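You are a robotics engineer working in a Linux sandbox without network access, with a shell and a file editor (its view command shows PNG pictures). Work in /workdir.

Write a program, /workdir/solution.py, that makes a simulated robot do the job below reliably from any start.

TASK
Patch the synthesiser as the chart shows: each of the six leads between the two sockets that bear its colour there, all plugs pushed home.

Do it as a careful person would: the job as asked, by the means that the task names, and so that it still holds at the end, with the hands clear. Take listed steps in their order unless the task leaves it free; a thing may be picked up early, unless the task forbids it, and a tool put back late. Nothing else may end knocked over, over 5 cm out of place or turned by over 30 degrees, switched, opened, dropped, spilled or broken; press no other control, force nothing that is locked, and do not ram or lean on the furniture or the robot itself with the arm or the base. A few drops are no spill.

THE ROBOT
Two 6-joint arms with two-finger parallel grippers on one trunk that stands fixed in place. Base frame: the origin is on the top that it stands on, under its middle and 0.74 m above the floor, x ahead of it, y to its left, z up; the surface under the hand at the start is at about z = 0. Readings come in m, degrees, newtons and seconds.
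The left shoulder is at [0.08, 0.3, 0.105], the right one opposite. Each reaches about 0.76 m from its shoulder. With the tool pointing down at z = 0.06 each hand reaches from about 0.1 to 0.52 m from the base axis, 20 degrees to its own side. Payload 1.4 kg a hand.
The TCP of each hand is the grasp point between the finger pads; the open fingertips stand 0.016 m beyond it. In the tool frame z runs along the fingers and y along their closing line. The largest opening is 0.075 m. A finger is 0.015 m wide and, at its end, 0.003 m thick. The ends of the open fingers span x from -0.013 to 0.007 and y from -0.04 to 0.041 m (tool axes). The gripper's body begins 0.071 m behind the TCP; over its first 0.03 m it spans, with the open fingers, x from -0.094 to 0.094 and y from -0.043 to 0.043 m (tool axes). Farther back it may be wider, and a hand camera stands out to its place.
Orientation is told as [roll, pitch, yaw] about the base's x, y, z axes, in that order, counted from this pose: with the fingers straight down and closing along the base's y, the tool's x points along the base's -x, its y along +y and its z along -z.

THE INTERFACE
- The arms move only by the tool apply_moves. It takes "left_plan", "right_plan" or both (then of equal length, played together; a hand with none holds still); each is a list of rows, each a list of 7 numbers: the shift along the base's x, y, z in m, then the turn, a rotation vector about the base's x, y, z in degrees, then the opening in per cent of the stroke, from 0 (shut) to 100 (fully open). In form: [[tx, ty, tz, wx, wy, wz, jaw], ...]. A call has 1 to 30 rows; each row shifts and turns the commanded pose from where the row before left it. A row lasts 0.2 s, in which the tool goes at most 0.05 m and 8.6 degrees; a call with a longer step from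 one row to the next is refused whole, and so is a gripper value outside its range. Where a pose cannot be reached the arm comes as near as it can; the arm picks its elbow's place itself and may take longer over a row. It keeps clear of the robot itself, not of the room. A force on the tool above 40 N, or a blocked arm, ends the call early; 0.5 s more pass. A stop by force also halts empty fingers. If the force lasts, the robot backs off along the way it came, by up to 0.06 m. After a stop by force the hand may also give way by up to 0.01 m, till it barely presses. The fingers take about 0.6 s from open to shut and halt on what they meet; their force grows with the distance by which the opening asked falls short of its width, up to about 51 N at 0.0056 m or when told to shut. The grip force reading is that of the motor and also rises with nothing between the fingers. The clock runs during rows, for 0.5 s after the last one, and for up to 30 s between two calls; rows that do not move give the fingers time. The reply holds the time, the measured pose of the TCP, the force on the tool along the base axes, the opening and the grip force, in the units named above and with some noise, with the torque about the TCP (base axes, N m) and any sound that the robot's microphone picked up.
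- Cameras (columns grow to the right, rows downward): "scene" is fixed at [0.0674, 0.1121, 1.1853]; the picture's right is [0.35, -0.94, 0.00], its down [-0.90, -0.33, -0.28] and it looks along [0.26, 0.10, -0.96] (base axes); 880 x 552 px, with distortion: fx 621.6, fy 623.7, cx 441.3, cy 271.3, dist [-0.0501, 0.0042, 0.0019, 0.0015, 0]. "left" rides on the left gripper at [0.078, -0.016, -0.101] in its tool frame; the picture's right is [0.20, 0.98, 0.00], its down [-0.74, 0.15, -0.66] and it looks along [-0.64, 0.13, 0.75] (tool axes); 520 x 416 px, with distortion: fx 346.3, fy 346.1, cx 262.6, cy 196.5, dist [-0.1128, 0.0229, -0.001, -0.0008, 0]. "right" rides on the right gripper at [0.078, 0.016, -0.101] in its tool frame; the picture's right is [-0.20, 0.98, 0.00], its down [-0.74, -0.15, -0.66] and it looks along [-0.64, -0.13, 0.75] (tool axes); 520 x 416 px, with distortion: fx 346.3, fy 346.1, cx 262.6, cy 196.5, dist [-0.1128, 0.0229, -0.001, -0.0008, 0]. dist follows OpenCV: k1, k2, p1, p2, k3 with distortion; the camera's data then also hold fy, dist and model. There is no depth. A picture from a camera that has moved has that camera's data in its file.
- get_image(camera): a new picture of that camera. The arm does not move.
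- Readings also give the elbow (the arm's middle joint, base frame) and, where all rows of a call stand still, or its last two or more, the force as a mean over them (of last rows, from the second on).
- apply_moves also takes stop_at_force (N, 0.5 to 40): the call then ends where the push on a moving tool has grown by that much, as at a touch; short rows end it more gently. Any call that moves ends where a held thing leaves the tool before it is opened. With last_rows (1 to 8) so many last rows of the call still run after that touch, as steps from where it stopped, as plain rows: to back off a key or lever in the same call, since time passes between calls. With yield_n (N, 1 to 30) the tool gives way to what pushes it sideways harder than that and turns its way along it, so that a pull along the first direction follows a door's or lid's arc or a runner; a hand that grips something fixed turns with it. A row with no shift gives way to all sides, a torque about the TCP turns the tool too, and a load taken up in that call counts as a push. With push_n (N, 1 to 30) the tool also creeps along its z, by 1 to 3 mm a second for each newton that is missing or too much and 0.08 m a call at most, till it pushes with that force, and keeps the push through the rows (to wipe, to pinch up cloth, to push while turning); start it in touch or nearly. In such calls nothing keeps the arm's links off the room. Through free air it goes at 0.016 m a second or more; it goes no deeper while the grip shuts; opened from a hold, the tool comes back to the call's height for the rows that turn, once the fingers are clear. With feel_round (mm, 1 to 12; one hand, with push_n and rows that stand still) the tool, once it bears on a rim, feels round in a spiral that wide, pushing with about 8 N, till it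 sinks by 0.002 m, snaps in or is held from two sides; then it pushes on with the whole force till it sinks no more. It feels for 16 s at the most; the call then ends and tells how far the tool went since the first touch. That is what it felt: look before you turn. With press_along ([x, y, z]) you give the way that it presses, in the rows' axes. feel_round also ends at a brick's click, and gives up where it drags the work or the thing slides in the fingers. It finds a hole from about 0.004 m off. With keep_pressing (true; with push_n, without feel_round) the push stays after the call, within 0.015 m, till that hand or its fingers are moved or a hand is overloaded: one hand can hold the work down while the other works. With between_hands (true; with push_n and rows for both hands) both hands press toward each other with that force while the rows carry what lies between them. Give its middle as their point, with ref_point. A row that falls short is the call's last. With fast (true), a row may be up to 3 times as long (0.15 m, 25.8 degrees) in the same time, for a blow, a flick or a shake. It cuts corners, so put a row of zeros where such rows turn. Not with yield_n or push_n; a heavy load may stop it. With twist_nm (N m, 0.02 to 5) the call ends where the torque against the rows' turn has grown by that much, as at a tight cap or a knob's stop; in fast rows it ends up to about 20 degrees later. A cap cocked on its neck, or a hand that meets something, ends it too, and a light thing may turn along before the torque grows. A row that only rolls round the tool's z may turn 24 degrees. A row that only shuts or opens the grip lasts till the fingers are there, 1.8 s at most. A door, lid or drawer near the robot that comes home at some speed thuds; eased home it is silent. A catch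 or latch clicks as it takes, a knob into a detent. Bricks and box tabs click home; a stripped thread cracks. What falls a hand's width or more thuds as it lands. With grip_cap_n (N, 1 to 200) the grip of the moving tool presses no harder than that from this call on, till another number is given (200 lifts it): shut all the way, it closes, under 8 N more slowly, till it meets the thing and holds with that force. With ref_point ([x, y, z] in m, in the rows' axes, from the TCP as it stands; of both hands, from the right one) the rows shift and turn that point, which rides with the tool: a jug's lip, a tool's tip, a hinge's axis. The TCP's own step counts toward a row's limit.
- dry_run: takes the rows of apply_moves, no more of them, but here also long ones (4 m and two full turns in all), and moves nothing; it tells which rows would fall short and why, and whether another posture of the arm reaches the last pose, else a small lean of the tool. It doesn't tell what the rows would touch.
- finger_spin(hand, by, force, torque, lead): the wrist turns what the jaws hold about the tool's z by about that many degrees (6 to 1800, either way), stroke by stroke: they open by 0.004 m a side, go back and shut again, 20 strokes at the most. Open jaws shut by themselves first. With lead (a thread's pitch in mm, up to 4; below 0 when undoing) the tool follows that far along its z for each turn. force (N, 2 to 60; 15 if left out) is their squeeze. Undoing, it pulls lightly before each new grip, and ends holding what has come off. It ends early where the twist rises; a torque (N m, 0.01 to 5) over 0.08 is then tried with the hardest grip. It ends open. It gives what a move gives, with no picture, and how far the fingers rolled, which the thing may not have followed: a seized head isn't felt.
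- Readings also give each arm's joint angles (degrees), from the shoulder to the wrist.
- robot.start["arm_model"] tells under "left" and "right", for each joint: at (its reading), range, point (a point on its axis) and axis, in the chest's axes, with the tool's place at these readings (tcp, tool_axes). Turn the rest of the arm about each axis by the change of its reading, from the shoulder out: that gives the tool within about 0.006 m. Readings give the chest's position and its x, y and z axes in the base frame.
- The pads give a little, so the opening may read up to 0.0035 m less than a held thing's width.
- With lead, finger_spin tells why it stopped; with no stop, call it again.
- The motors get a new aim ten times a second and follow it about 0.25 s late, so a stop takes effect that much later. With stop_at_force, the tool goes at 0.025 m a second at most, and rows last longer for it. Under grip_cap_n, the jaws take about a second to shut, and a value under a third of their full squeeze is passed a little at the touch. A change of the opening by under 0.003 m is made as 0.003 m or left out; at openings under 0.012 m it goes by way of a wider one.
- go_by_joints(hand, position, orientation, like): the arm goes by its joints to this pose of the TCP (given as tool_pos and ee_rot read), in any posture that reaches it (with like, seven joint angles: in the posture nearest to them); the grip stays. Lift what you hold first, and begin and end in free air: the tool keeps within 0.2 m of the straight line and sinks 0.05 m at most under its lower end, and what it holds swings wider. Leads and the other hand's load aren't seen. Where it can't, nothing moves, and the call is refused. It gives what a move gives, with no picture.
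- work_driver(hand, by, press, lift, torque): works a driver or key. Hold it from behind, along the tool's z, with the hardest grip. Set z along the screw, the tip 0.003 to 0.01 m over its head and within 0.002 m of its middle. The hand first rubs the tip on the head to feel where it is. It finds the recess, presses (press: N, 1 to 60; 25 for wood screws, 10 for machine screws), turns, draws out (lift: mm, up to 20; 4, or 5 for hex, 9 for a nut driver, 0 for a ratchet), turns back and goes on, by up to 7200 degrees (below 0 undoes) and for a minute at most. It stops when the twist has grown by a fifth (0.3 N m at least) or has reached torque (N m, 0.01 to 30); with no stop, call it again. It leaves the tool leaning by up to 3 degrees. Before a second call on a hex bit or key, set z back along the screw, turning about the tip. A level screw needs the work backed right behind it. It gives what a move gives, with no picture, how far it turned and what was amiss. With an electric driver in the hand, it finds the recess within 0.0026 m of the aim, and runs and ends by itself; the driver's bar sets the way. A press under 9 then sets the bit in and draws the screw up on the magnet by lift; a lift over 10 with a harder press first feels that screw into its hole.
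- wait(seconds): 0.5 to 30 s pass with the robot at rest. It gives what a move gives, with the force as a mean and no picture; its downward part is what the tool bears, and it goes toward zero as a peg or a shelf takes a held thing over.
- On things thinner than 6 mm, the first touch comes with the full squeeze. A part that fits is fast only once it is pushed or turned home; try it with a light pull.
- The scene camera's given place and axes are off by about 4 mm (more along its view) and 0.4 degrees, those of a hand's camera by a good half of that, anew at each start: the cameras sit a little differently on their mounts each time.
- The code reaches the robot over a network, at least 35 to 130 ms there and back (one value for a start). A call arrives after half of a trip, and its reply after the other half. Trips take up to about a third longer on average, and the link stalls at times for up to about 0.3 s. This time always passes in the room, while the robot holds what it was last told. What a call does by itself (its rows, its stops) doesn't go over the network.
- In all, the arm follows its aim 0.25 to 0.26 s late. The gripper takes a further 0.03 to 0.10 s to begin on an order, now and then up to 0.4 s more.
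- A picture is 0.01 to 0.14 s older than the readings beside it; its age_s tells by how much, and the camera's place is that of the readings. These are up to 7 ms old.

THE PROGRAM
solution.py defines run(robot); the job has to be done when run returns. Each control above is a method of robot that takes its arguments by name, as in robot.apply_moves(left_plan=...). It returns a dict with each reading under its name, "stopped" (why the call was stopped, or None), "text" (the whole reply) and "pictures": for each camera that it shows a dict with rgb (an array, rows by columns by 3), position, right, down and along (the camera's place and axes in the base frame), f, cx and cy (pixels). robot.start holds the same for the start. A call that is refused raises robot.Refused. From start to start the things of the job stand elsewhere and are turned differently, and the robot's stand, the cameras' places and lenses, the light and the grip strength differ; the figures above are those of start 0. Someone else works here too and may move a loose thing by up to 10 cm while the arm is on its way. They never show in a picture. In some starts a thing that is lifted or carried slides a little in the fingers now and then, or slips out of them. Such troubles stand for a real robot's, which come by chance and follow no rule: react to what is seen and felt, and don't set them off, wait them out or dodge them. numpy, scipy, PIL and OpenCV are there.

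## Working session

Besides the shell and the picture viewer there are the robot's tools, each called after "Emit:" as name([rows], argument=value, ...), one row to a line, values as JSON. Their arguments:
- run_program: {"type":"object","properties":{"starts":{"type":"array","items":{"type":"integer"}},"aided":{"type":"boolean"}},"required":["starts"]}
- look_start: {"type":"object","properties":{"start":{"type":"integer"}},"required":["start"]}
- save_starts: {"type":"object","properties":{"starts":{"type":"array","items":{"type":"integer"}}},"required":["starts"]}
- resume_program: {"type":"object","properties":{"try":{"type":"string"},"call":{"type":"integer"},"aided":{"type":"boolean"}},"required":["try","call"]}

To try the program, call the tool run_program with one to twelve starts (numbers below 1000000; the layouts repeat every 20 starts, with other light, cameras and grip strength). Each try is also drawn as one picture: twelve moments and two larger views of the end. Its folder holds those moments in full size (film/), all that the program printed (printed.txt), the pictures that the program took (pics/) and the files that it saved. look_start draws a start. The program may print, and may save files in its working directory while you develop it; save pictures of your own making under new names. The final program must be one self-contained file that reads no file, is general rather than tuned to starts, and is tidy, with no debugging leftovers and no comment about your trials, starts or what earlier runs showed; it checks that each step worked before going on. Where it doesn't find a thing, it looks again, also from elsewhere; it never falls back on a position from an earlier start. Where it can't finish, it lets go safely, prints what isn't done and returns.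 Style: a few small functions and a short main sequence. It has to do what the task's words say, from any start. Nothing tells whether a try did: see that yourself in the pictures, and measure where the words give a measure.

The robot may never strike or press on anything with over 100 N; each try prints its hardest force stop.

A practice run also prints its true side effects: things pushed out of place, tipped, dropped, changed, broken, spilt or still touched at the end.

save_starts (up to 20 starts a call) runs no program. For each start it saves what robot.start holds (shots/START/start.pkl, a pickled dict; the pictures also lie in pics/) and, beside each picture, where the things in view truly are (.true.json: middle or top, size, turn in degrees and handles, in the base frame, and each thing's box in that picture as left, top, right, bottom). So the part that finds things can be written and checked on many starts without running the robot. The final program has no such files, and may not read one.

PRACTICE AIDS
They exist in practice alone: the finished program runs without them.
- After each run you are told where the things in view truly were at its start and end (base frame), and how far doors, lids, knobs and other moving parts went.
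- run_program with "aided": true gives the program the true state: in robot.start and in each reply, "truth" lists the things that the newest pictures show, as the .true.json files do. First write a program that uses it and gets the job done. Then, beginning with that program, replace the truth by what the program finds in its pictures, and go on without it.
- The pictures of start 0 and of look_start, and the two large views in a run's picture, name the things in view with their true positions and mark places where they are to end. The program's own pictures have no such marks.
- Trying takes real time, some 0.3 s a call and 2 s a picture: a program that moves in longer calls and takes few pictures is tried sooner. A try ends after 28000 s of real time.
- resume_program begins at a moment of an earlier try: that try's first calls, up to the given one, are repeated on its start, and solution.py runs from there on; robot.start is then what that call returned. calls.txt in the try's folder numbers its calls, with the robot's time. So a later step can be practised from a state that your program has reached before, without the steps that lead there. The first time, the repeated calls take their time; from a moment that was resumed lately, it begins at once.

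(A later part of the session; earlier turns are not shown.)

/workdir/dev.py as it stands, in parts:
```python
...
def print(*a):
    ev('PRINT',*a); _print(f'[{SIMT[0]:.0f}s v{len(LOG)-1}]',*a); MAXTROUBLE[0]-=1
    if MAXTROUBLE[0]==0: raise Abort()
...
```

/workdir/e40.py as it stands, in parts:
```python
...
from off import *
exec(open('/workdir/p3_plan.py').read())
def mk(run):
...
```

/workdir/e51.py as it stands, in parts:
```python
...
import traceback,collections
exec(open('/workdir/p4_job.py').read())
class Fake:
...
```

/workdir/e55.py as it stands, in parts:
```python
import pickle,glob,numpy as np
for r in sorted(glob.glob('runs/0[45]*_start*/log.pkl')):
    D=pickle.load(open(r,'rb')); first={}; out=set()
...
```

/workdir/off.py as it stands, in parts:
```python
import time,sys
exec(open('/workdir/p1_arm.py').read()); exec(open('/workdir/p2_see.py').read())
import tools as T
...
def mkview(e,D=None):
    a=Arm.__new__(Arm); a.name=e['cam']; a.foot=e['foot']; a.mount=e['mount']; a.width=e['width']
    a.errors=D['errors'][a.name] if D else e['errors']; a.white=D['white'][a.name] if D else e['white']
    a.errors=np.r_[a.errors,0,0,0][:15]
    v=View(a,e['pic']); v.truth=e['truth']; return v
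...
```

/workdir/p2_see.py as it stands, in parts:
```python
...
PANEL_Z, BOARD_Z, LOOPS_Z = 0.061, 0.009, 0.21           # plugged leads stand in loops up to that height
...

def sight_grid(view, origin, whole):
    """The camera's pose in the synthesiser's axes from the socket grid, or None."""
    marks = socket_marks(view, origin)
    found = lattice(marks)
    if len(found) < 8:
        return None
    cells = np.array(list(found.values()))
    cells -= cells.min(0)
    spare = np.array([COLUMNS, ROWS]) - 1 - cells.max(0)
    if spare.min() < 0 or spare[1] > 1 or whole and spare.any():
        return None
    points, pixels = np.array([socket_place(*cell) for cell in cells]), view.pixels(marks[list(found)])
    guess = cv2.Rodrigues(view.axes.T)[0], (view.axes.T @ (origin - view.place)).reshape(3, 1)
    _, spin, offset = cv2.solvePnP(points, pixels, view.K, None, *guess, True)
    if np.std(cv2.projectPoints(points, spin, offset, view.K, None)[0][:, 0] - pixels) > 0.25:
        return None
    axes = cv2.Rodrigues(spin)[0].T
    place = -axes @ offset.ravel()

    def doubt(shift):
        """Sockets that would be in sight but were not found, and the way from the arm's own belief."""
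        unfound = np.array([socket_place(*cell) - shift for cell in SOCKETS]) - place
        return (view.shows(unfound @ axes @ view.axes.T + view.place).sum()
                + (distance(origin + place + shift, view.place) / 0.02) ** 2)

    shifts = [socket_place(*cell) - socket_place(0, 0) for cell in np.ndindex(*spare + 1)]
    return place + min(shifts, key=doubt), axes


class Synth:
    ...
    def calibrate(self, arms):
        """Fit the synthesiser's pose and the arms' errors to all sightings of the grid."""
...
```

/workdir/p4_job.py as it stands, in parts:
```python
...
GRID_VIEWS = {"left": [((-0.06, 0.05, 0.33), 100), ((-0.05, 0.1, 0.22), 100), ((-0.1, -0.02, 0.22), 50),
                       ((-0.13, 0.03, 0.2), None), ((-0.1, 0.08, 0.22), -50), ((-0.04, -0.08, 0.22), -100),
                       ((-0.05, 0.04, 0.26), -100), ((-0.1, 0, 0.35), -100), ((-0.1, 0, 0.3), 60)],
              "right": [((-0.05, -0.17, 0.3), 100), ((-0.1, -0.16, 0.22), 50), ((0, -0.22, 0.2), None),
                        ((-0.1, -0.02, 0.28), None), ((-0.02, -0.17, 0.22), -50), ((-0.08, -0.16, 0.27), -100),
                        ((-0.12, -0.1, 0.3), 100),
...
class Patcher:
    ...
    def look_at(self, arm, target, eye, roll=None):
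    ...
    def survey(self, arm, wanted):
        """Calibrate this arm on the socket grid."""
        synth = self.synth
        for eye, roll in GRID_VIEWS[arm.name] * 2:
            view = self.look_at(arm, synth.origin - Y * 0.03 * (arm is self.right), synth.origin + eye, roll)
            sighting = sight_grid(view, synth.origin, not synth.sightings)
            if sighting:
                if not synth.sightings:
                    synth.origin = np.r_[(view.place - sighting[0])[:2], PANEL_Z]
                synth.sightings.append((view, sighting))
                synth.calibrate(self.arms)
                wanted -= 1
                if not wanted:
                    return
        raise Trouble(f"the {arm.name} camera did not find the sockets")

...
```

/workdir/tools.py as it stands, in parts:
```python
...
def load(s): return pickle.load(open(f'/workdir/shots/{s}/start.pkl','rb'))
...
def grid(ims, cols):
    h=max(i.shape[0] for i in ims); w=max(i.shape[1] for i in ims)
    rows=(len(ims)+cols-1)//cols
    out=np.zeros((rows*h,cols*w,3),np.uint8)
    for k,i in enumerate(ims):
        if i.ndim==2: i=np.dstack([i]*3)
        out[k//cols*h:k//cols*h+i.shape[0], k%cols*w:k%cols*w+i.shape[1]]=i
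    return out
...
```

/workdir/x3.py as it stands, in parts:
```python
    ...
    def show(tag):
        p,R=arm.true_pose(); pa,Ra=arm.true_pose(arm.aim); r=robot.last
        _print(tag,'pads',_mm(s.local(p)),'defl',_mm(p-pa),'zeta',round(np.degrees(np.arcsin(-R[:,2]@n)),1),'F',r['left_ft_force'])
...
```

View /workdir/tmp/s.png

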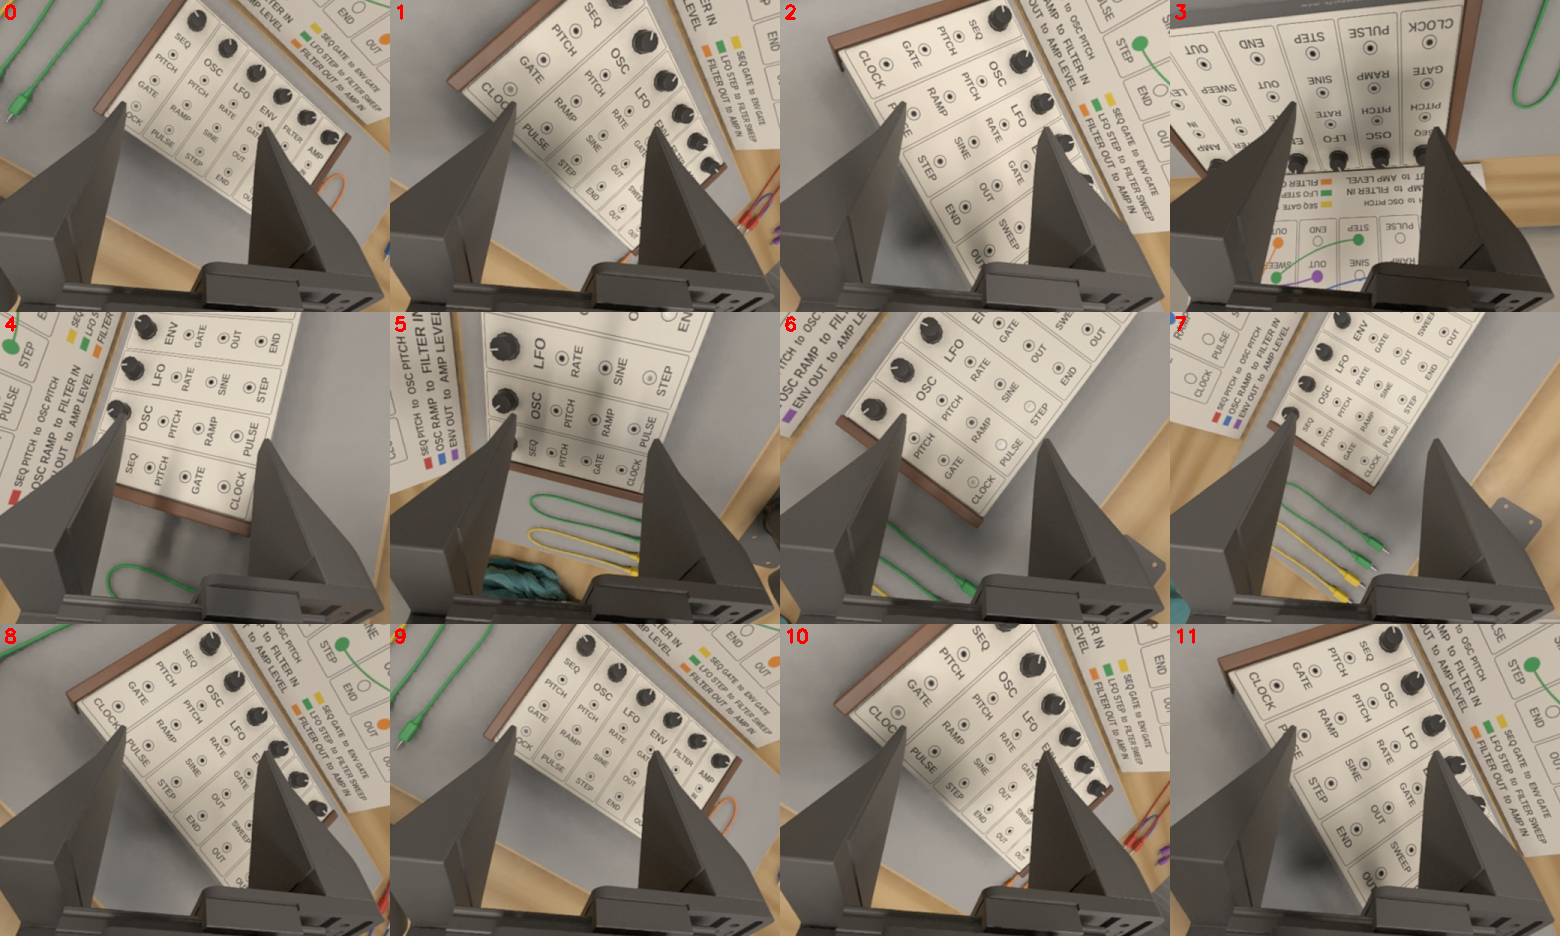

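```bash
cd /workdir && python3 - <<'EOF'
def sub(f,a,b):
    s=open(f).read(); assert s.count(a)==1,(f,a,s.count(a)); open(f,'w').write(s.replace(a,b))
A='p1_arm.py';P='p3_plan.py'; J='p4_job.py'; S='p2_see.py'
sub(S,'''def sight_grid(view, origin, whole):
    """The camera's pose in the synthesiser's axes from the socket grid, or None."""
''','''def sight_grid(view, origin, leeway):
    """The camera's pose in the synthesiser's axes from the socket grid, and whether all its rows and columns show.

    The grid is expected within about `leeway` of `origin`. None if too little of it is found."""
''')
sub(S,"if spare.min() < 0 or spare[1] > 1 or whole and spare.any():","if spare.min() < 0 or spare[1] > 1:")
sub(S,"view.place) / 0.02) ** 2)","view.place) / leeway) ** 2)")
sub(S,"return place + min(shifts, key=doubt), axes","return place + min(shifts, key=doubt), axes, not spare.any()")
sub(J,'''        """Calibrate this arm on the socket grid."""
        synth = self.synth
        for eye, roll in GRID_VIEWS[arm.name] * 2:
            view = self.look_at(arm, synth.origin - Y * 0.03 * (arm is self.right), synth.origin + eye, roll)
            sighting = sight_grid(view, synth.origin, not synth.sightings)
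            if sighting:
                if not synth.sightings:
                    synth.origin = np.r_[(view.place - sighting[0])[:2], PANEL_Z]
                synth.sightings.append((view, sighting))
                synth.calibrate(self.arms)
                wanted -= 1
                if not wanted:
                    return
''','''        """Calibrate this arm on the socket grid. Till the whole grid has been seen, a part of it only guides the views."""
        synth = self.synth
        for aside, (eye, roll) in itertools.product((0, -0.04, 0.04), GRID_VIEWS[arm.name]):
            middle = synth.origin + Y * aside
            view = self.look_at(arm, middle - Y * 0.03 * (arm is self.right), middle + eye, roll)
            sighting = sight_grid(view, synth.origin, 0.02 if synth.sightings else 0.06)
            if not sighting:
                continue
            place, axes, whole = sighting
            if not synth.sightings:
                synth.origin = np.r_[(view.place - place)[:2], PANEL_Z]
            if whole or synth.sightings:
                synth.sightings.append((view, (place, axes)))
                synth.calibrate(self.arms)
                wanted -= 1
                if not wanted:
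                    return
''')
EOF
cat > e59.py <<'EOF'
from off import *
import glob,pickle
for r in sorted(glob.glob('runs/05[025]_start*')):
    D=pickle.load(open(r+'/log.pkl','rb')); o=D['origin'] if '208' not in r else np.array([0.316,0.14,.061]); out=[]
    for e in D['log'][:10]:
        if not e['tag'].endswith('survey') or e['cam']!='left': break
        e['pic']['rgb']=cv2.imdecode(e['pic']['rgb'],1); e['errors']=np.zeros(15); v=mkview(e); s=sight_grid(v,np.array([0.33,0.19,PANEL_Z]),0.06)
        out.append('   -    ' if not s else ('W' if s[2] else 'p')+'%3.0f,%3.0f'%tuple((v.place-s[0]-o)[:2]*1000))
    print(r[5:].replace('_start',':').ljust(8),o[:2].round(2),sum(e['tag'].endswith('survey') and e['cam']=='left' for e in D['log']),sum(e['tag'].endswith('survey') and e['cam']=='right' for e in D['log']),sum(e['tag'].endswith('chart') for e in D['log']),' '.join(out))
EOF
python3 e59.py
```

```text
050:10   [0.34 0.24] 10 6 1 p 30,-14 p 27,-11 p 38,-11 W 14, 14 p  4,-14 p -1, -9 W  5,-17 W  7,-18 p 34, -7 W 29,-11
050:12   [0.32 0.14] 7 6 3 W  5, -9 W  4, -8 W  5, -9 W  3,  3 p -5, 37 p -5, -6 p -2,-11
050:17   [0.35 0.19] 7 6 2 W -4, -4 p -4, -3 p -4, -5 W -2, -5 p -6, -5 p -1, -5 W -4, -4
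050:2    [0.36 0.29] 14 6 1 p-14, -9    -     p-16,-105 p -4,-12 p-11, -4 p -4,-53 p-11, -3 W-10, -6 p-15,-60 W-17, -9
050:3    [0.32 0.14] 8 6 4 p -0,-11 W  1,-11 W -1,-11 W  2, -2 p -7, 41 p -8, -5 p -7, -7 p -8, -6
050:5    [0.34 0.19] 7 6 1 W  7,  3 p  6,  3 p  4,  4 W  1,  4 p  1,  6 p -0,  1 W  2,  3
050:7    [0.35 0.09] 7 6 3 W -8,  1 W -7,  1 p -8,  0 W -5, -5 W -5,  0 p -1, -4 p -3, 48
050:9    [0.31 0.29] 12 6 1 p 10,  6 p  6,  7 p 10,  7 p  4,  1 p  5,-86 W  6,  2 W  3,  2 W  6,  0 p  6,-40 W  4,  6
052:11   [0.31 0.19] 7 6 3 W  9,  8 W  7,  7 p  7,  6 W  6,  1 p 14,  6 p  9,  3 W 12,  6
052:13   [0.32 0.29] 8 6 3 W-17,-26    -     p-13,-66 W-24,  4 p-34,-60 p-27,-15 W-28,-15    -    
052:15   [0.37 0.19] 7 6 2 W -1, -3 p -1, -2 p -2, -3 W -3, -1 p -5, -1 p -4, -5 W -3, -2
052:16   [0.37 0.09] 7 6 1 W  3,  5 W  3,  5 p  3,  5 W  2,  3 W  4,  3 p  2,  3 p  5, 51
052:18   [0.35 0.19] 7 6 2 W -9,  1 p -9,  1 p-11, -3 W -5,-10 p -2, -6 p  3, -6 p  1, -2
052:19   [0.33 0.13] 7 6 3 W -8,  7 W -8,  6 p -8, 51 W -4, -3 p -4, 50 p -0,  2 p -3,  7
052:4    [0.31 0.14] 10 6 4 p -4,  0 p -5, -0 p -5, -0 W -3, -3 p -3, 42 p -1, -3 p -2, -2 p -1, -3 W -4, -0 W -3,  1
052:6    [0.37 0.29] 12 6 2 p  0,  9    -        -     p  0, -5 p  7,  1 W  6,  1 W  6,  5 W  7,  4 p -4,  4 W -5,  7
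052:8    [0.32 0.14] 17 6 3 p -4, -9 p -2, -7 p -3, -5 p -5,  3 p-19, -1 p-14, -6 p-17, -5 p-15, -7 p -4, -7 p -3, -8
055:200  [0.35 0.29] 12 6 3 p-10, -2 p-10, -2 p-13,  1 p -8, -3 p-15,  2 W -7, -5 p-13,-44 W-13, -1 p-12, -1 W-11,  1
055:201  [0.31 0.14] 10 6 3 p -5,  9 p -5,  7 p-11,  7 W -1, -3 p  3, 52 p  3,  1 p  4,  7 p  4,  6 W -6, 10 W -3, 11
055:202  [0.36 0.29] 14 6 2 p-15, -6    -     p-16,-101 p -5,-11 p-11, -2 p -3,-51 p -9,  1 W -8, -2 p-15,-58 W-18, -6
055:207  [0.35 0.09] 7 7 3 W -6,  1 W -6, -1 p -5,  1 W -3, -5 W -5, -2 p -2, -2 p -4, 47
055:208  [0.32 0.14] 18 0 0 p -3,-12 p -3,-10 p -3, -7 p  3,  1 p-14,  2 p-10,  1 p-14,  0 p-13, -2 p -3, -8 p -5, -9
055:209  [0.31 0.29] 12 6 3 p 10,  7 p  6,  7 p  8,  7 p  3,  3 p  4,-85 W  6,  2 W  3,  4 W  6,  1 p  5,-40 W  4,  7
055:210  [0.34 0.24] 10 6 1 p 33,-12    -        -     W 11, 15 p  5,-15 p -0,-12 W  7,-18 W  7,-19 p 34, -4 W 31, -9
055:212  [0.32 0.14] 7 6 3 W  4, -8 W  5, -6 W  5, -7 W  3,  4 p -4, 37 p -5, -6 p -2,-11
055:213  [0.32 0.29] 7 6 2 W-15,-24 p -6,-18 p-12,-65 W-19,  4 W-30,-11 p-22,-13 W-25,-13
055:214  [0.33 0.19] 7 6 4 W  4,  7 p  1,-40 p  1,  6 W -1, -1 p  3,  1 p  4, -1 W  3,  1
055:216  [0.37 0.09] 7 6 1 W  4,  4 W  3,  3 p  4,  4 W  3,  4 W  3,  4 p  2,  4 p  4, 51
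055:219  [0.34 0.13] 7 6 3 W-10, 10 W -9,  8 p-10, 53 W -5, -7 p  0, 47 p  3,  2 p  1,  6
```

```bash
cd /workdir && wc -l p1_arm.py p2_see.py p3_plan.py p4_job.py dev.py && cat p4_job.py
```

```text
  262 p1_arm.py
  576 p2_see.py
  226 p3_plan.py
  522 p4_job.py
  122 dev.py
 1708 total


# Where the cameras go to see the grid and the chart, from the grid's middle, and the wrist's roll there.
GRID_VIEWS = {"left": [((-0.06, 0.05, 0.33), 100), ((-0.05, 0.1, 0.22), 100), ((-0.1, -0.02, 0.22), 50),
                       ((-0.13, 0.03, 0.2), None), ((-0.1, 0.08, 0.22), -50), ((-0.04, -0.08, 0.22), -100),
                       ((-0.05, 0.04, 0.26), -100), ((-0.1, 0, 0.35), -100), ((-0.1, 0, 0.3), 60)],
              "right": [((-0.05, -0.17, 0.3), 100), ((-0.1, -0.16, 0.22), 50), ((0, -0.22, 0.2), None),
                        ((-0.1, -0.02, 0.28), None), ((-0.02, -0.17, 0.22), -50), ((-0.08, -0.16, 0.27), -100),
                        ((-0.12, -0.1, 0.3), 100),
                        ((-0.05, -0.12, 0.3), -100)]}
CHART_VIEWS = [((-0.14, 0.02, 0.27), None), ((-0.12, -0.08, 0.3), None), ((-0.12, 0.1, 0.3), None),
               ((-0.12, 0.1, 0.3), 60), ((-0.12, -0.06, 0.3), -60), ((-0.16, 0.05, 0.33), None)]
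CHECK_VIEWS = [((-0.2, 0, 0.24), None), ((-0.17, 0.14, 0.24), None), ((-0.17, -0.14, 0.24), None),
               ((-0.05, 0.22, 0.24), 60), ((-0.05, -0.22, 0.24), -60), ((-0.12, 0, 0.3), 100)]
# Where loose plugs are looked for: on the table to the right, and on the board round the synthesiser.
TABLE_SPOTS = [(0.43, -0.2), (0.43, -0.42), (0.25, -0.3), (0.58, -0.3)]
BOARD_SPOTS = [(-0.05, 0.27), (-0.08, -0.25), (-0.1, 0), (0.05, 0), (0.08, -0.25), (0.08, 0.27)]
# Where the pin is set down, one try after another, in millimetres from the socket's middle along the tool's x and y.
TRIES = [(1.5, 0), (0.5, 0), (2.5, 0), (-1, 0), (0.5, 1.5), (0.5, -1.5), (4, 0), (-2.5, 0)]


class OutOfReach(Trouble):
    """A loose plug cannot be found or got at."""


def holds(arm):
    """Whether the opening tells of a plug's pin or body, whichever the hand has gripped."""
    least, most = (0.0012, 0.005) if arm.hold and arm.hold[1] > BODY_HALF else (0.009, 0.017)
    return arm.opening == 0 and least < arm.width < most


class Patcher:
    """Both arms at work on the synthesiser."""

    def __init__(self, robot):
        self.synth = Synth(np.array([0.33, 0.19, PANEL_Z]))
        self.left, self.right = self.arms = Arm(robot, "left", self.synth), Arm(robot, "right", self.synth)
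        self.last_seen = {}              # colour: where its loose end is thought to be
        self.grasps = {}                 # socket: the left hand's grip on its plug and its axes, in the synthesiser's
        self.redo = set()                # sockets whose plugs are to be pulled out and put in again

    def rest(self, arm):
        side = np.sign(arm.foot[1])
        p = np.array([0.22, 0.45 * side, 0.22])
        if distance(arm.true_pose()[0], p) > 0.05:
            arm.travel(p, turn(Z * 45 * side) @ turn(-Y * 30) @ TOOL_DOWN)

    def use(self, arm):
        self.rest(self.right if arm is self.left else self.left)

    def look_at(self, arm, target, eye, roll=None):
        self.use(arm)
        things, arm.opening = fixtures(self.synth), STROKE
        for lift in np.arange(0, 0.2, 0.03):
            p, R = arm.view_pose(eye + Z * lift, target, roll)
            if p[2] > self.synth.ground(p) + 0.07 and clearance(self.synth, things, p, R, STROKE) > 0.025:
                break
        with suppress(Trouble):          # any pose near the wanted one gives a view
            arm.travel(p, R)
        return arm.look()

    def survey(self, arm, wanted):
        """Calibrate this arm on the socket grid. Till the whole grid has been seen, a part of it only guides the views."""
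        synth = self.synth
        for aside, (eye, roll) in itertools.product((0, -0.04, 0.04), GRID_VIEWS[arm.name]):
            middle = synth.origin + Y * aside
            view = self.look_at(arm, middle - Y * 0.03 * (arm is self.right), middle + eye, roll)
            sighting = sight_grid(view, synth.origin, 0.02 if synth.sightings else 0.06)
            if not sighting:
                continue
            place, axes, whole = sighting
            if not synth.sightings:
                synth.origin = np.r_[(view.place - place)[:2], PANEL_Z]
            if whole or synth.sightings:
                synth.sightings.append((view, (place, axes)))
                synth.calibrate(self.arms)
                wanted -= 1
                if not wanted:
                    return
        raise Trouble(f"the {arm.name} camera did not find the sockets")

    def chart(self):
        synth, tints = self.synth, {}
        for eye, roll in CHART_VIEWS * 2:
            target = synth.point(CHART_FOOT + CHART_UP * 0.19 + Y * eye[1] * 0.6)
            view = self.look_at(self.left, target, synth.origin + eye, roll)
            tints.update(chart_tints(view, synth))
            leads = pair_up(tints)
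            if leads:
                synth.colours = list(leads)
                return leads
        raise Trouble("the chart could not be read")

    def anchor(self, colour):
        """The socket that already holds a plug of this lead, or None."""
        return next((socket for socket, plugged in self.synth.plugged.items() if plugged == colour), None)

    def wants(self, colour):
        """How many plugs of this lead are still loose."""
        return 2 - list(self.synth.plugged.values()).count(colour)

    def other_end(self, colour):
        """Where this lead leaves its other plug, and whether that one is in a socket."""
        anchor = self.anchor(colour)
        return (self.synth.socket(anchor) + Z * 0.04, True) if anchor else (self.last_seen.get(colour), False)

    def search_spots(self, colour):
        """Where to look for a lead's loose plugs, the likeliest place first."""
        synth, hint, (other_end, tied) = self.synth, self.last_seen.get(colour), self.other_end(colour)
        if tied:
            spots = [other_end + heading(angle) * 0.22 for angle in range(60, 301, 40)] + [other_end]
        else:
            spots = [np.r_[xy, 0] for xy in TABLE_SPOTS[:2]] + [synth.point(np.r_[xy, 0]) for xy in BOARD_SPOTS]
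            spots += [np.r_[xy, 0] for xy in TABLE_SPOTS[2:]]
        spots = spots if hint is None else [hint] + sorted(spots, key=lambda spot: distance(spot, hint))
        return [np.array([max(spot[0], 0.18), spot[1], 0]) for spot in spots]

    def search(self, colour):
        """Views from above in search of a lead's loose plugs. What shows at the edge of one is looked at next."""
        def from_top(spot, way):
            near_left = distance(spot[:2], self.left.foot[:2]) < 0.5
            arm = self.left if spot[1] > (-0.15 if near_left else 0.1) else self.right
            return self.look_at(arm, spot, spot + Z * 0.35, 100 * way * np.sign(arm.joints(*arm.true_pose())[5]))

        visited = []
        for way, spot in itertools.product((1, -1), self.search_spots(colour)):
            view = from_top(spot, way)
            visited.append(spot)
            yield view
            for glimpse in itertools.islice(thick_spots(view, colour, self.synth), 2):
                if all(distance(glimpse[:2], other[:2]) > 0.05 for other in visited):
                    visited.append(glimpse)
                    yield from_top(glimpse * [1, 1, 0], 1)

    def find(self, colour):
        """The loose plug of this lead that is best to take, and the other loose plugs round it."""
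        synth = self.synth
        for view in self.search(colour):
            seen = {lead: loose_plugs(view, lead, synth) for lead in synth.colours if self.wants(lead)}
            for lead, plugs in seen.items():
                if plugs and not self.anchor(lead):
                    self.last_seen.setdefault(lead, np.mean([plug.middle for plug in plugs], axis=0))
            around = {plug: [other for plugs in seen.values() for other in plugs if other is not plug]
                      for plug in seen[colour]}
            costs = {plug: best_pick(self.arms, synth, fixtures(synth, around[plug]), plug)[0] for plug in around}
            for guess in sorted(costs, key=costs.get):
                plug = self.measure(view, colour, guess)
                if plug:
                    twins = [twin for twin in seen[colour] if twin is not guess and not self.anchor(colour)]
                    self.last_seen[colour] = (twins + [plug])[0].middle
                    return plug, around[guess]
        raise OutOfReach("no loose plug of this lead was found")

    def measure(self, first, colour, plug):
        """The plug's pose, with its height and slope, from a further view at a slant; None if no two views agree."""
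        arm, synth = first.arm, self.synth

        def worth(side):
            eye = arm.camera_pose(*arm.view_pose(plug.middle + side * 0.17 + Z * 0.21, plug.middle))[0]
            ray = unit(eye - plug.middle)
            line = plug.middle + np.outer(np.arange(0.005, 0.1, 0.005), ray)
            hidden = (synth.ground(line - 0.01 * side) > line[:, 2] - 0.01).any() and plug.middle[2] < PANEL_Z
            return min(distance(ray, unit(first.place - plug.middle)), 0.6) - 0.4 * abs(ray @ plug.axis) - hidden

        sides = [turn(Z * swing) @ -arm.outward(plug.middle) for swing in (0, -45, 45, -90, 90)]
        for side in sorted(sides, key=worth, reverse=True)[:3]:
            second = self.look_at(arm, plug.middle, plug.middle + side * 0.17 + Z * 0.21)
            anew = [seen for seen in loose_plugs(second, colour, synth) if distance(seen.middle, plug.middle) < 0.028]
            better, match = max((fit_loose_plug([first, second], colour, synth, guess) for guess in [plug] + anew),
                                key=lambda fit: fit[1])
            if match > 0.5:
                return better
            if anew:
                first, plug = second, anew[0]
        return None

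    def close_look(self, colour, plug, arm, giver, first):
        """The plug's pose put right from where this hand is. It lies, or `giver` holds it out."""
        view = arm.look()
        if giver:
            view.hide_fingers(*giver.true_pose(), giver.width)
            pivot = giver.true_pose()[1][:, 1]
            freedom = (pivot, pivot, (0.3, 2)) if first else (pivot, plug.axis, (1, 2))
        else:
            freedom = Z, Z, (0.2, 0.6) if first else (0.4, 0.6)
        plug, match = refit(view, colour, self.synth, plug, *freedom)
        if match < 0.35:
            raise Trouble("the plug is not where it should be")
        return plug

    def seize(self, colour, plug, arm, axes, grip, giver=None):
        """Measure the plug from two sides, close by, till it is where it was expected, and grip it."""
        synth, things, planned = self.synth, fixtures(self.synth), plug
        further, deeper = 0.0, 0.0 if grip in UPRIGHT_GRIPS else 0.004 * np.sign(grip[0])
        for _ in range(3):
            pose = first_look(arm, synth, things, plug.middle, axes, grip)
            for looks in range(4):
                arm.go(*pose)
                expected, plug = plug, self.close_look(colour, plug, arm, giver, not looks)
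                middle = plug.middle + plug.axis * further + (plug.axis - axes[:, 2]) * grip[1]
                aligned = frame(plug.axis, axes[:, 0])
                poses = [gripping(plug.middle, aligned, grip, way) for way in (-0.004, 0.02)]
                if all(arm.slack(*pose) > 1 and clearance(synth, things, *pose, OPEN) > 0 for pose in poses):
                    middle, axes = plug.middle + plug.axis * further, aligned
                blocked = clearance(synth, things, *gripping(middle, axes, grip), OPEN) < 0
                if not giver and (blocked or distance(plug.axis, planned.axis) > 0.7):
                    raise Trouble("the plug does not lie as it seemed to")
                pose = gripping(middle, axes, grip, 0.02)
                if looks and distance(plug.tip, expected.tip) < 0.005:
                    break
            arm.go(*gripping(middle, axes, grip, 0.008))
            arm.go(*gripping(middle - axes[:, 0] * deeper, axes, grip), 0.008)
            arm.hold = grip
            arm.grip(0)
            if holds(arm):
                return
            further += 0.0035 * (grip[1] > BODY_HALF and arm.width > 0.005)
            self.withdraw(arm, 0.03)
            arm.grip(OPEN)
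        raise Trouble(f"the {arm.name} hand did not get hold of the plug")

    def withdraw(self, arm, by, upward=0.0):
        """Let go and back off along the fingers."""
        arm.grip(0.021)
        p, R = arm.true_pose()
        arm.aim = arm.read
        arm.follow([arm.reachable(p + unit(Z * upward - R[:, 2]) * by * k, R) for k in (0.5, 1)], 0.02)

    def take(self, colour, plug, arm, grip, lean):
        """Grip a lying plug so and lift it; gives the arm."""
        self.use(arm)
        axes, arm.opening = from_above(plug, grip, lean), OPEN
        try:
            arm.travel(*first_look(arm, self.synth, fixtures(self.synth), plug.middle, axes, grip))
            self.seize(colour, plug, arm, axes, grip)
        except Trouble:
            arm.misses.append(gripping(plug.middle, axes, grip))
            raise
        arm.lift(0.025)
        if not holds(arm):
            raise Trouble("the plug slipped out")
        return arm

    def places(self, colour):
        taken = [spot for lead, spot in self.last_seen.items() if lead != colour and self.wants(lead)]
        return laying_places(self.left, self.synth, *self.other_end(colour), taken)

    def lay(self, colour, arm):
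        """Lay the plug in this hand on the board."""
        p, R = best_place(arm, self.synth, self.places(colour), arm.hold)[1]
        self.last_seen[colour] = p
        arm.travel(p + Z * 0.02, R)
        arm.go(*arm.reachable(p, R), 0.008)
        self.withdraw(arm, 0.04, 1)

    def spread(self, pair):
        """Part two plugs that lie side by side: put the shut fingers between their pins or tails and open them."""
        cost, *pick = cheapest((cost, arm, *way) for arm in self.arms
                               for cost, *way in picks(arm, self.synth, fixtures(self.synth), pair, PARTING_GRIPS))
        if cost == np.inf:
            raise OutOfReach("neither hand can get at the plugs")
        arm, grip, lean = pick
        self.use(arm)
        axes, arm.opening = from_above(pair, grip, lean), 0.001
        arm.misses.append(gripping(pair.middle, axes, grip))          # if this does not part them, another way may
        arm.travel(*gripping(pair.middle, axes, grip, 0.03))
        arm.go(*gripping(pair.middle, axes, grip, 0.012))
        arm.go(*gripping(pair.middle - Z * 0.003, axes, grip), 0.008)
        arm.grip(0.03)
        arm.lift(0.03)

    def fetch(self, colour):
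        """Pick up a loose plug of this lead, freeing it or moving it to a better place first; gives the arm."""
        synth = self.synth
        for moves in range(4):
            plug, others = self.find(colour)
            things, pair = fixtures(synth, others), crowd(plug, others)
            cost, *pick = best_pick(self.arms, synth, things, plug)
            if pair is plug or pair and cost > 3.5:
                self.spread(pair)
                continue
            if cost >= 3.5 + moves:
                ferry_cost, *ferry = best_ferry(self.arms, synth, things, plug, self.places(colour))
                if ferry_cost < 20:
                    self.lay(colour, self.take(colour, plug, *ferry))
                    continue
            if cost == np.inf:
                break
            return self.take(colour, plug, *pick)
        raise OutOfReach("neither hand can get at the plug")

    def hand_over(self, colour, giver, taker, spot, axes, grip):
        """Pass the plug at this spot; `axes` and `grip` tell for each hand how it is held."""
        p, R = first_look(taker, self.synth, fixtures(self.synth), spot, axes[taker], grip[taker])
        moves = [(giver, gripping(spot, axes[giver], grip[giver])), (taker, taker.reachable(p - R[:, 2] * 0.04, R))]
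        if distance(taker.true_pose()[0], spot) < 0.12:
            moves.reverse()
        taker.opening = OPEN
        for arm, pose in moves:
            arm.travel(*pose)
        if not holds(giver):
            raise Trouble("the plug slipped out")
        plug = in_fingers(grip[giver], giver.width).carried(*giver.true_pose())
        self.seize(colour, plug, taker, axes[taker], grip[taker], giver)
        self.withdraw(giver, 0.08)

    def stand_up(self, colour, holder, upright):
        """Have the left hand take the plug nearly in line with its fingers while the right one holds the pin."""
        stages = [(holder.hold, BY_PIN), (upright, BY_PIN)] if holder is self.left else [(upright, holder.hold)]
        spot, ways = best_meetings(self.arms, self.synth, stages, *self.other_end(colour))
        for grips, axes in zip(stages, ways):
            taker = self.right if holder is self.left else self.left
            self.hand_over(colour, holder, taker, spot, axes, dict(zip(self.arms, grips)))
            holder = taker
        self.rest(self.right)

    def lay_tail(self, colour, socket, side):
        """Let the lead hang from the left hand and set its other plug down on this side of the synthesiser."""
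        arm, target = self.left, self.synth.socket(socket)
        way = self.synth.axes @ unit([-0.25 - 3 * socket_place(*socket)[0], side, 0])
        spot = (target + way * 0.24) * [1, 1, 0] + Z * 0.2
        arm.travel(spot, frame(-Z, -arm.outward(spot)) @ turn(-Y * arm.hold[0]), 0.38)
        self.last_seen[colour] = (target + way * 0.21) * [1, 1, 0]

    def sight_tip(self, colour, held, on_panel=False):
        """The plug in the left fingers and the place of its pin's tip, by the panel's lettering."""
        view = self.left.look()
        if not holds(self.left):
            raise Trouble("the plug slipped out")
        self.synth.locate(view)
        held = held_plug(view, colour, self.synth, held, on_panel)
        return held, held.carried(*view.tool()).tip

    def steer(self, colour, held, target):
        """Lower the pin to just over `target`, correcting the way by sight; gives the plug and its tip's height."""
        for height in (0.0055, 0.0035, 0.003, 0.003):
            held, tip = self.sight_tip(colour, held)
            level = self.tip_height(held) - (tip - target)[2]
            if distance(tip[:2], target[:2]) < 0.0007 and tip[2] < target[2] + 0.007:
                break
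            self.left.shift(target + Z * height - tip)
        return held, level

    def tip_height(self, held):
        return held.carried(*self.left.true_pose()).tip[2]

    def press(self, held, force, tilts, done=snapped):
        """Push the pin down with this force, at one tilt after another, till `done`."""
        arm, load = self.left, force / STIFFNESS
        p, R = arm.true_pose(arm.aim)
        spot = (p + R @ held.tip)[:2]
        for tilt in tilts:
            tilted = R @ turn(Y * tilt)
            pose = np.r_[spot, self.tip_height(held) - load] - tilted @ held.tip, tilted
            if arm.slack(*pose) > 0:
                text = arm.follow([pose], 0.004)
                if done and done(text):
                    return True
                load = np.clip(load + 0.5 * (force - arm.force[2]) / STIFFNESS, -0.02, 0.04)
        return False

    def seat(self, held, tilts):
        """Push on a plug that is nearly home. The jolt of its last slip may stop the arm."""
        with suppress(Trouble):
            self.press(held, PUSH, tilts, None)

    def hover(self, colour, socket):
        """Bring the plug over the socket, making sure that the synthesiser is still there.

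        Gives the plug in the fingers and the tool's axes."""
        arm, synth, held = self.left, self.synth, in_fingers(self.left.hold, self.left.width)
        for height in (0.08, 0.13, 0.16):
            R = push_axes(arm, synth, held, socket)
            arm.travel(synth.socket(socket) + Z * 0.03 - R @ held.tip, R)
            view = arm.look()
            if synth.locate(view):
                return held_plug(view, colour, synth, held), R
            arm.travel(*arm.reachable(synth.socket(socket) + Z * height - R @ held.tip, R))
            synth.seek(arm.look())
        raise Trouble("the panel is not where it was")

    def push_home(self, colour, socket):
        """Set the pin in the socket and push till it snaps or sticks fast. A miss shows where its tip truly is."""
        held, R = self.hover(colour, socket)
        arm, target = self.left, self.synth.socket(socket)
        for offset in TRIES:
            aim = target + (R @ np.r_[offset, 0] * [1, 1, 0]) / 1000
            arm.go(aim + Z * 0.009 - R @ held.tip, R, 0.008)
            held, level = self.steer(colour, held, aim)
            home = self.press(held, TOUCH, [0])
            if home or self.tip_height(held) < level - 0.0035:
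                if home or self.press(held, PUSH, ROCKING):
                    self.seat(held, SEATING)          # it snaps a little short of its seat
                    return
                if not self.press(held, PULL, ROCKING, lambda _: self.tip_height(held) > level + 0.003):
                    return
                arm.lift(0.018)          # the plug may have slid in the fingers, so touch the bare panel
                arm.go(target + R[:, 1] * 0.012 + Z * 0.009 - R @ held.tip, R, 0.008)
                self.press(held, TOUCH, [0, 0], None)
            held = self.sight_tip(colour, held, on_panel=True)[0]
            arm.lift(0.018)
        raise Trouble("the pin did not go into the socket")

    def let_go(self, socket):
        """Let go of a plug in its socket; gives how far it stands off the panel, if that shows."""
        self.left.lift(-0.002)
        self.withdraw(self.left, 0.04, 1)
        view = self.left.look()
        return gap_under(view, self.synth, socket) if self.synth.locate(view) else np.inf

    def grasp(self, socket, back=0.0):
        """The left hand's pose at a plug in this socket, or on its way there."""
        R = self.synth.axes @ self.grasps[socket][1]
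        return self.synth.socket(socket) + Z * (BODY_HALF + 0.003) + unit(Z - R[:, 2]) * back, R

    def regrip(self, socket):
        """Take a plug as it was held when it went in; False if none is there."""
        arm = self.left
        arm.opening, arm.hold = OPEN, self.grasps[socket][0]
        for back in (0.012, 0):
            arm.go(*self.grasp(socket, back), 0.008)
        arm.grip(0)
        return holds(arm)

    def plug_in(self, colour, socket):
        """Push the plug in the left hand home and let go of it; while it stands high, push with a fresh grip."""
        self.push_home(colour, socket)
        self.synth.plugged[socket] = colour
        self.grasps[socket] = self.left.hold, self.synth.axes.T @ self.left.true_pose(self.left.aim)[1]
        for pushes in range(3):
            gap = self.let_go(socket)
            if gap < 0.0023 or gap == np.inf or pushes == 2:
                break
            if self.regrip(socket):
                self.seat(in_fingers(self.left.hold), [*ROCKING[:19], 0])

    def unplug(self, socket):
        arm, held, level = self.left, in_fingers(self.grasps[socket][0]), self.synth.socket(socket)[2] + 0.003
        self.use(arm)
        arm.opening = OPEN
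        arm.travel(*self.grasp(socket, 0.04))
        if self.regrip(socket) and not self.press(held, PULL - 4, ROCKING, lambda _: self.tip_height(held) > level):
            self.let_go(socket)
            raise Trouble("the plug sticks in its socket")
        del self.synth.plugged[socket]
        self.redo.remove(socket)
        if not holds(arm):
            raise Trouble("the plug has come out of its socket")

    def set_down(self, colour):
        """Leave both hands empty; a plug that one of them still holds is laid on the board."""
        for arm, other in (self.arms[::-1], self.arms):
            if holds(arm) and not holds(other):
                with suppress(Trouble):
                    self.use(arm)
                with suppress(Trouble):
                    arm.lift(0.02)
                with suppress(Trouble):
                    self.lay(colour, arm)
            if arm.opening == 0:
                with suppress(Trouble):
                    self.withdraw(arm, 0.04, 1)

    def patch(self, colour, sockets):
        """Put both plugs of a lead into their sockets."""
        for _ in range(8):
            redo = [socket for socket in sockets if socket in self.redo]
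            if not redo and not self.wants(colour):
                return
            try:
                if redo:
                    self.unplug(redo[0])
                else:
                    grip = upright_grip(self.left, self.synth, set(sockets) - set(self.synth.plugged))
                    self.stand_up(colour, self.fetch(colour), grip)
                if not self.anchor(colour):
                    sockets, side = route(self.synth, sockets, self.last_seen[colour])
                    self.lay_tail(colour, sockets[0], side)
                self.plug_in(colour, next(socket for socket in sockets if socket not in self.synth.plugged))
            except Trouble as trouble:
                print(f"Lead between sockets {sockets[0]} and {sockets[1]}: {trouble}.")
                if isinstance(trouble, OutOfReach) and self.anchor(colour):
                    self.redo.add(self.anchor(colour))
                self.set_down(colour)

    def inspect(self):
        """Look over the panel from several sides; a plug that is not seen fully home is to be put in again."""
        synth, unseen = self.synth, set(self.synth.plugged)
        for eye, roll in CHECK_VIEWS:
            view = self.look_at(self.left, synth.origin, synth.origin + eye, roll)
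            if synth.locate(view) or synth.seek(view):
                unseen = {socket for socket in unseen if gap_under(view, synth, socket) > 0.0035}
            if not unseen:
                return
        self.redo |= unseen

    def unfinished(self, leads):
        return [socket for sockets in leads.values() for socket in sockets
                if socket in self.redo or socket not in self.synth.plugged]


def run(robot):
    job = Patcher(robot)
    try:
        job.survey(job.left, 7)
        job.synth.learn_panel(job.arms[:1])
        leads = job.chart()
        job.survey(job.right, 6)
        job.synth.learn_panel(job.arms)
        for _ in range(3):
            for colour in work_order(leads):
                job.patch(colour, leads[colour])
            job.inspect()
            if not job.unfinished(leads):
                break
        else:
            print(f"Not done: no plug is home in the sockets {job.unfinished(leads)}, given as (column, row).")
    except Trouble as trouble:
        print(f"Not done: {trouble}.")
    for arm in job.arms:
        with suppress(Trouble):
            job.rest(arm)
```

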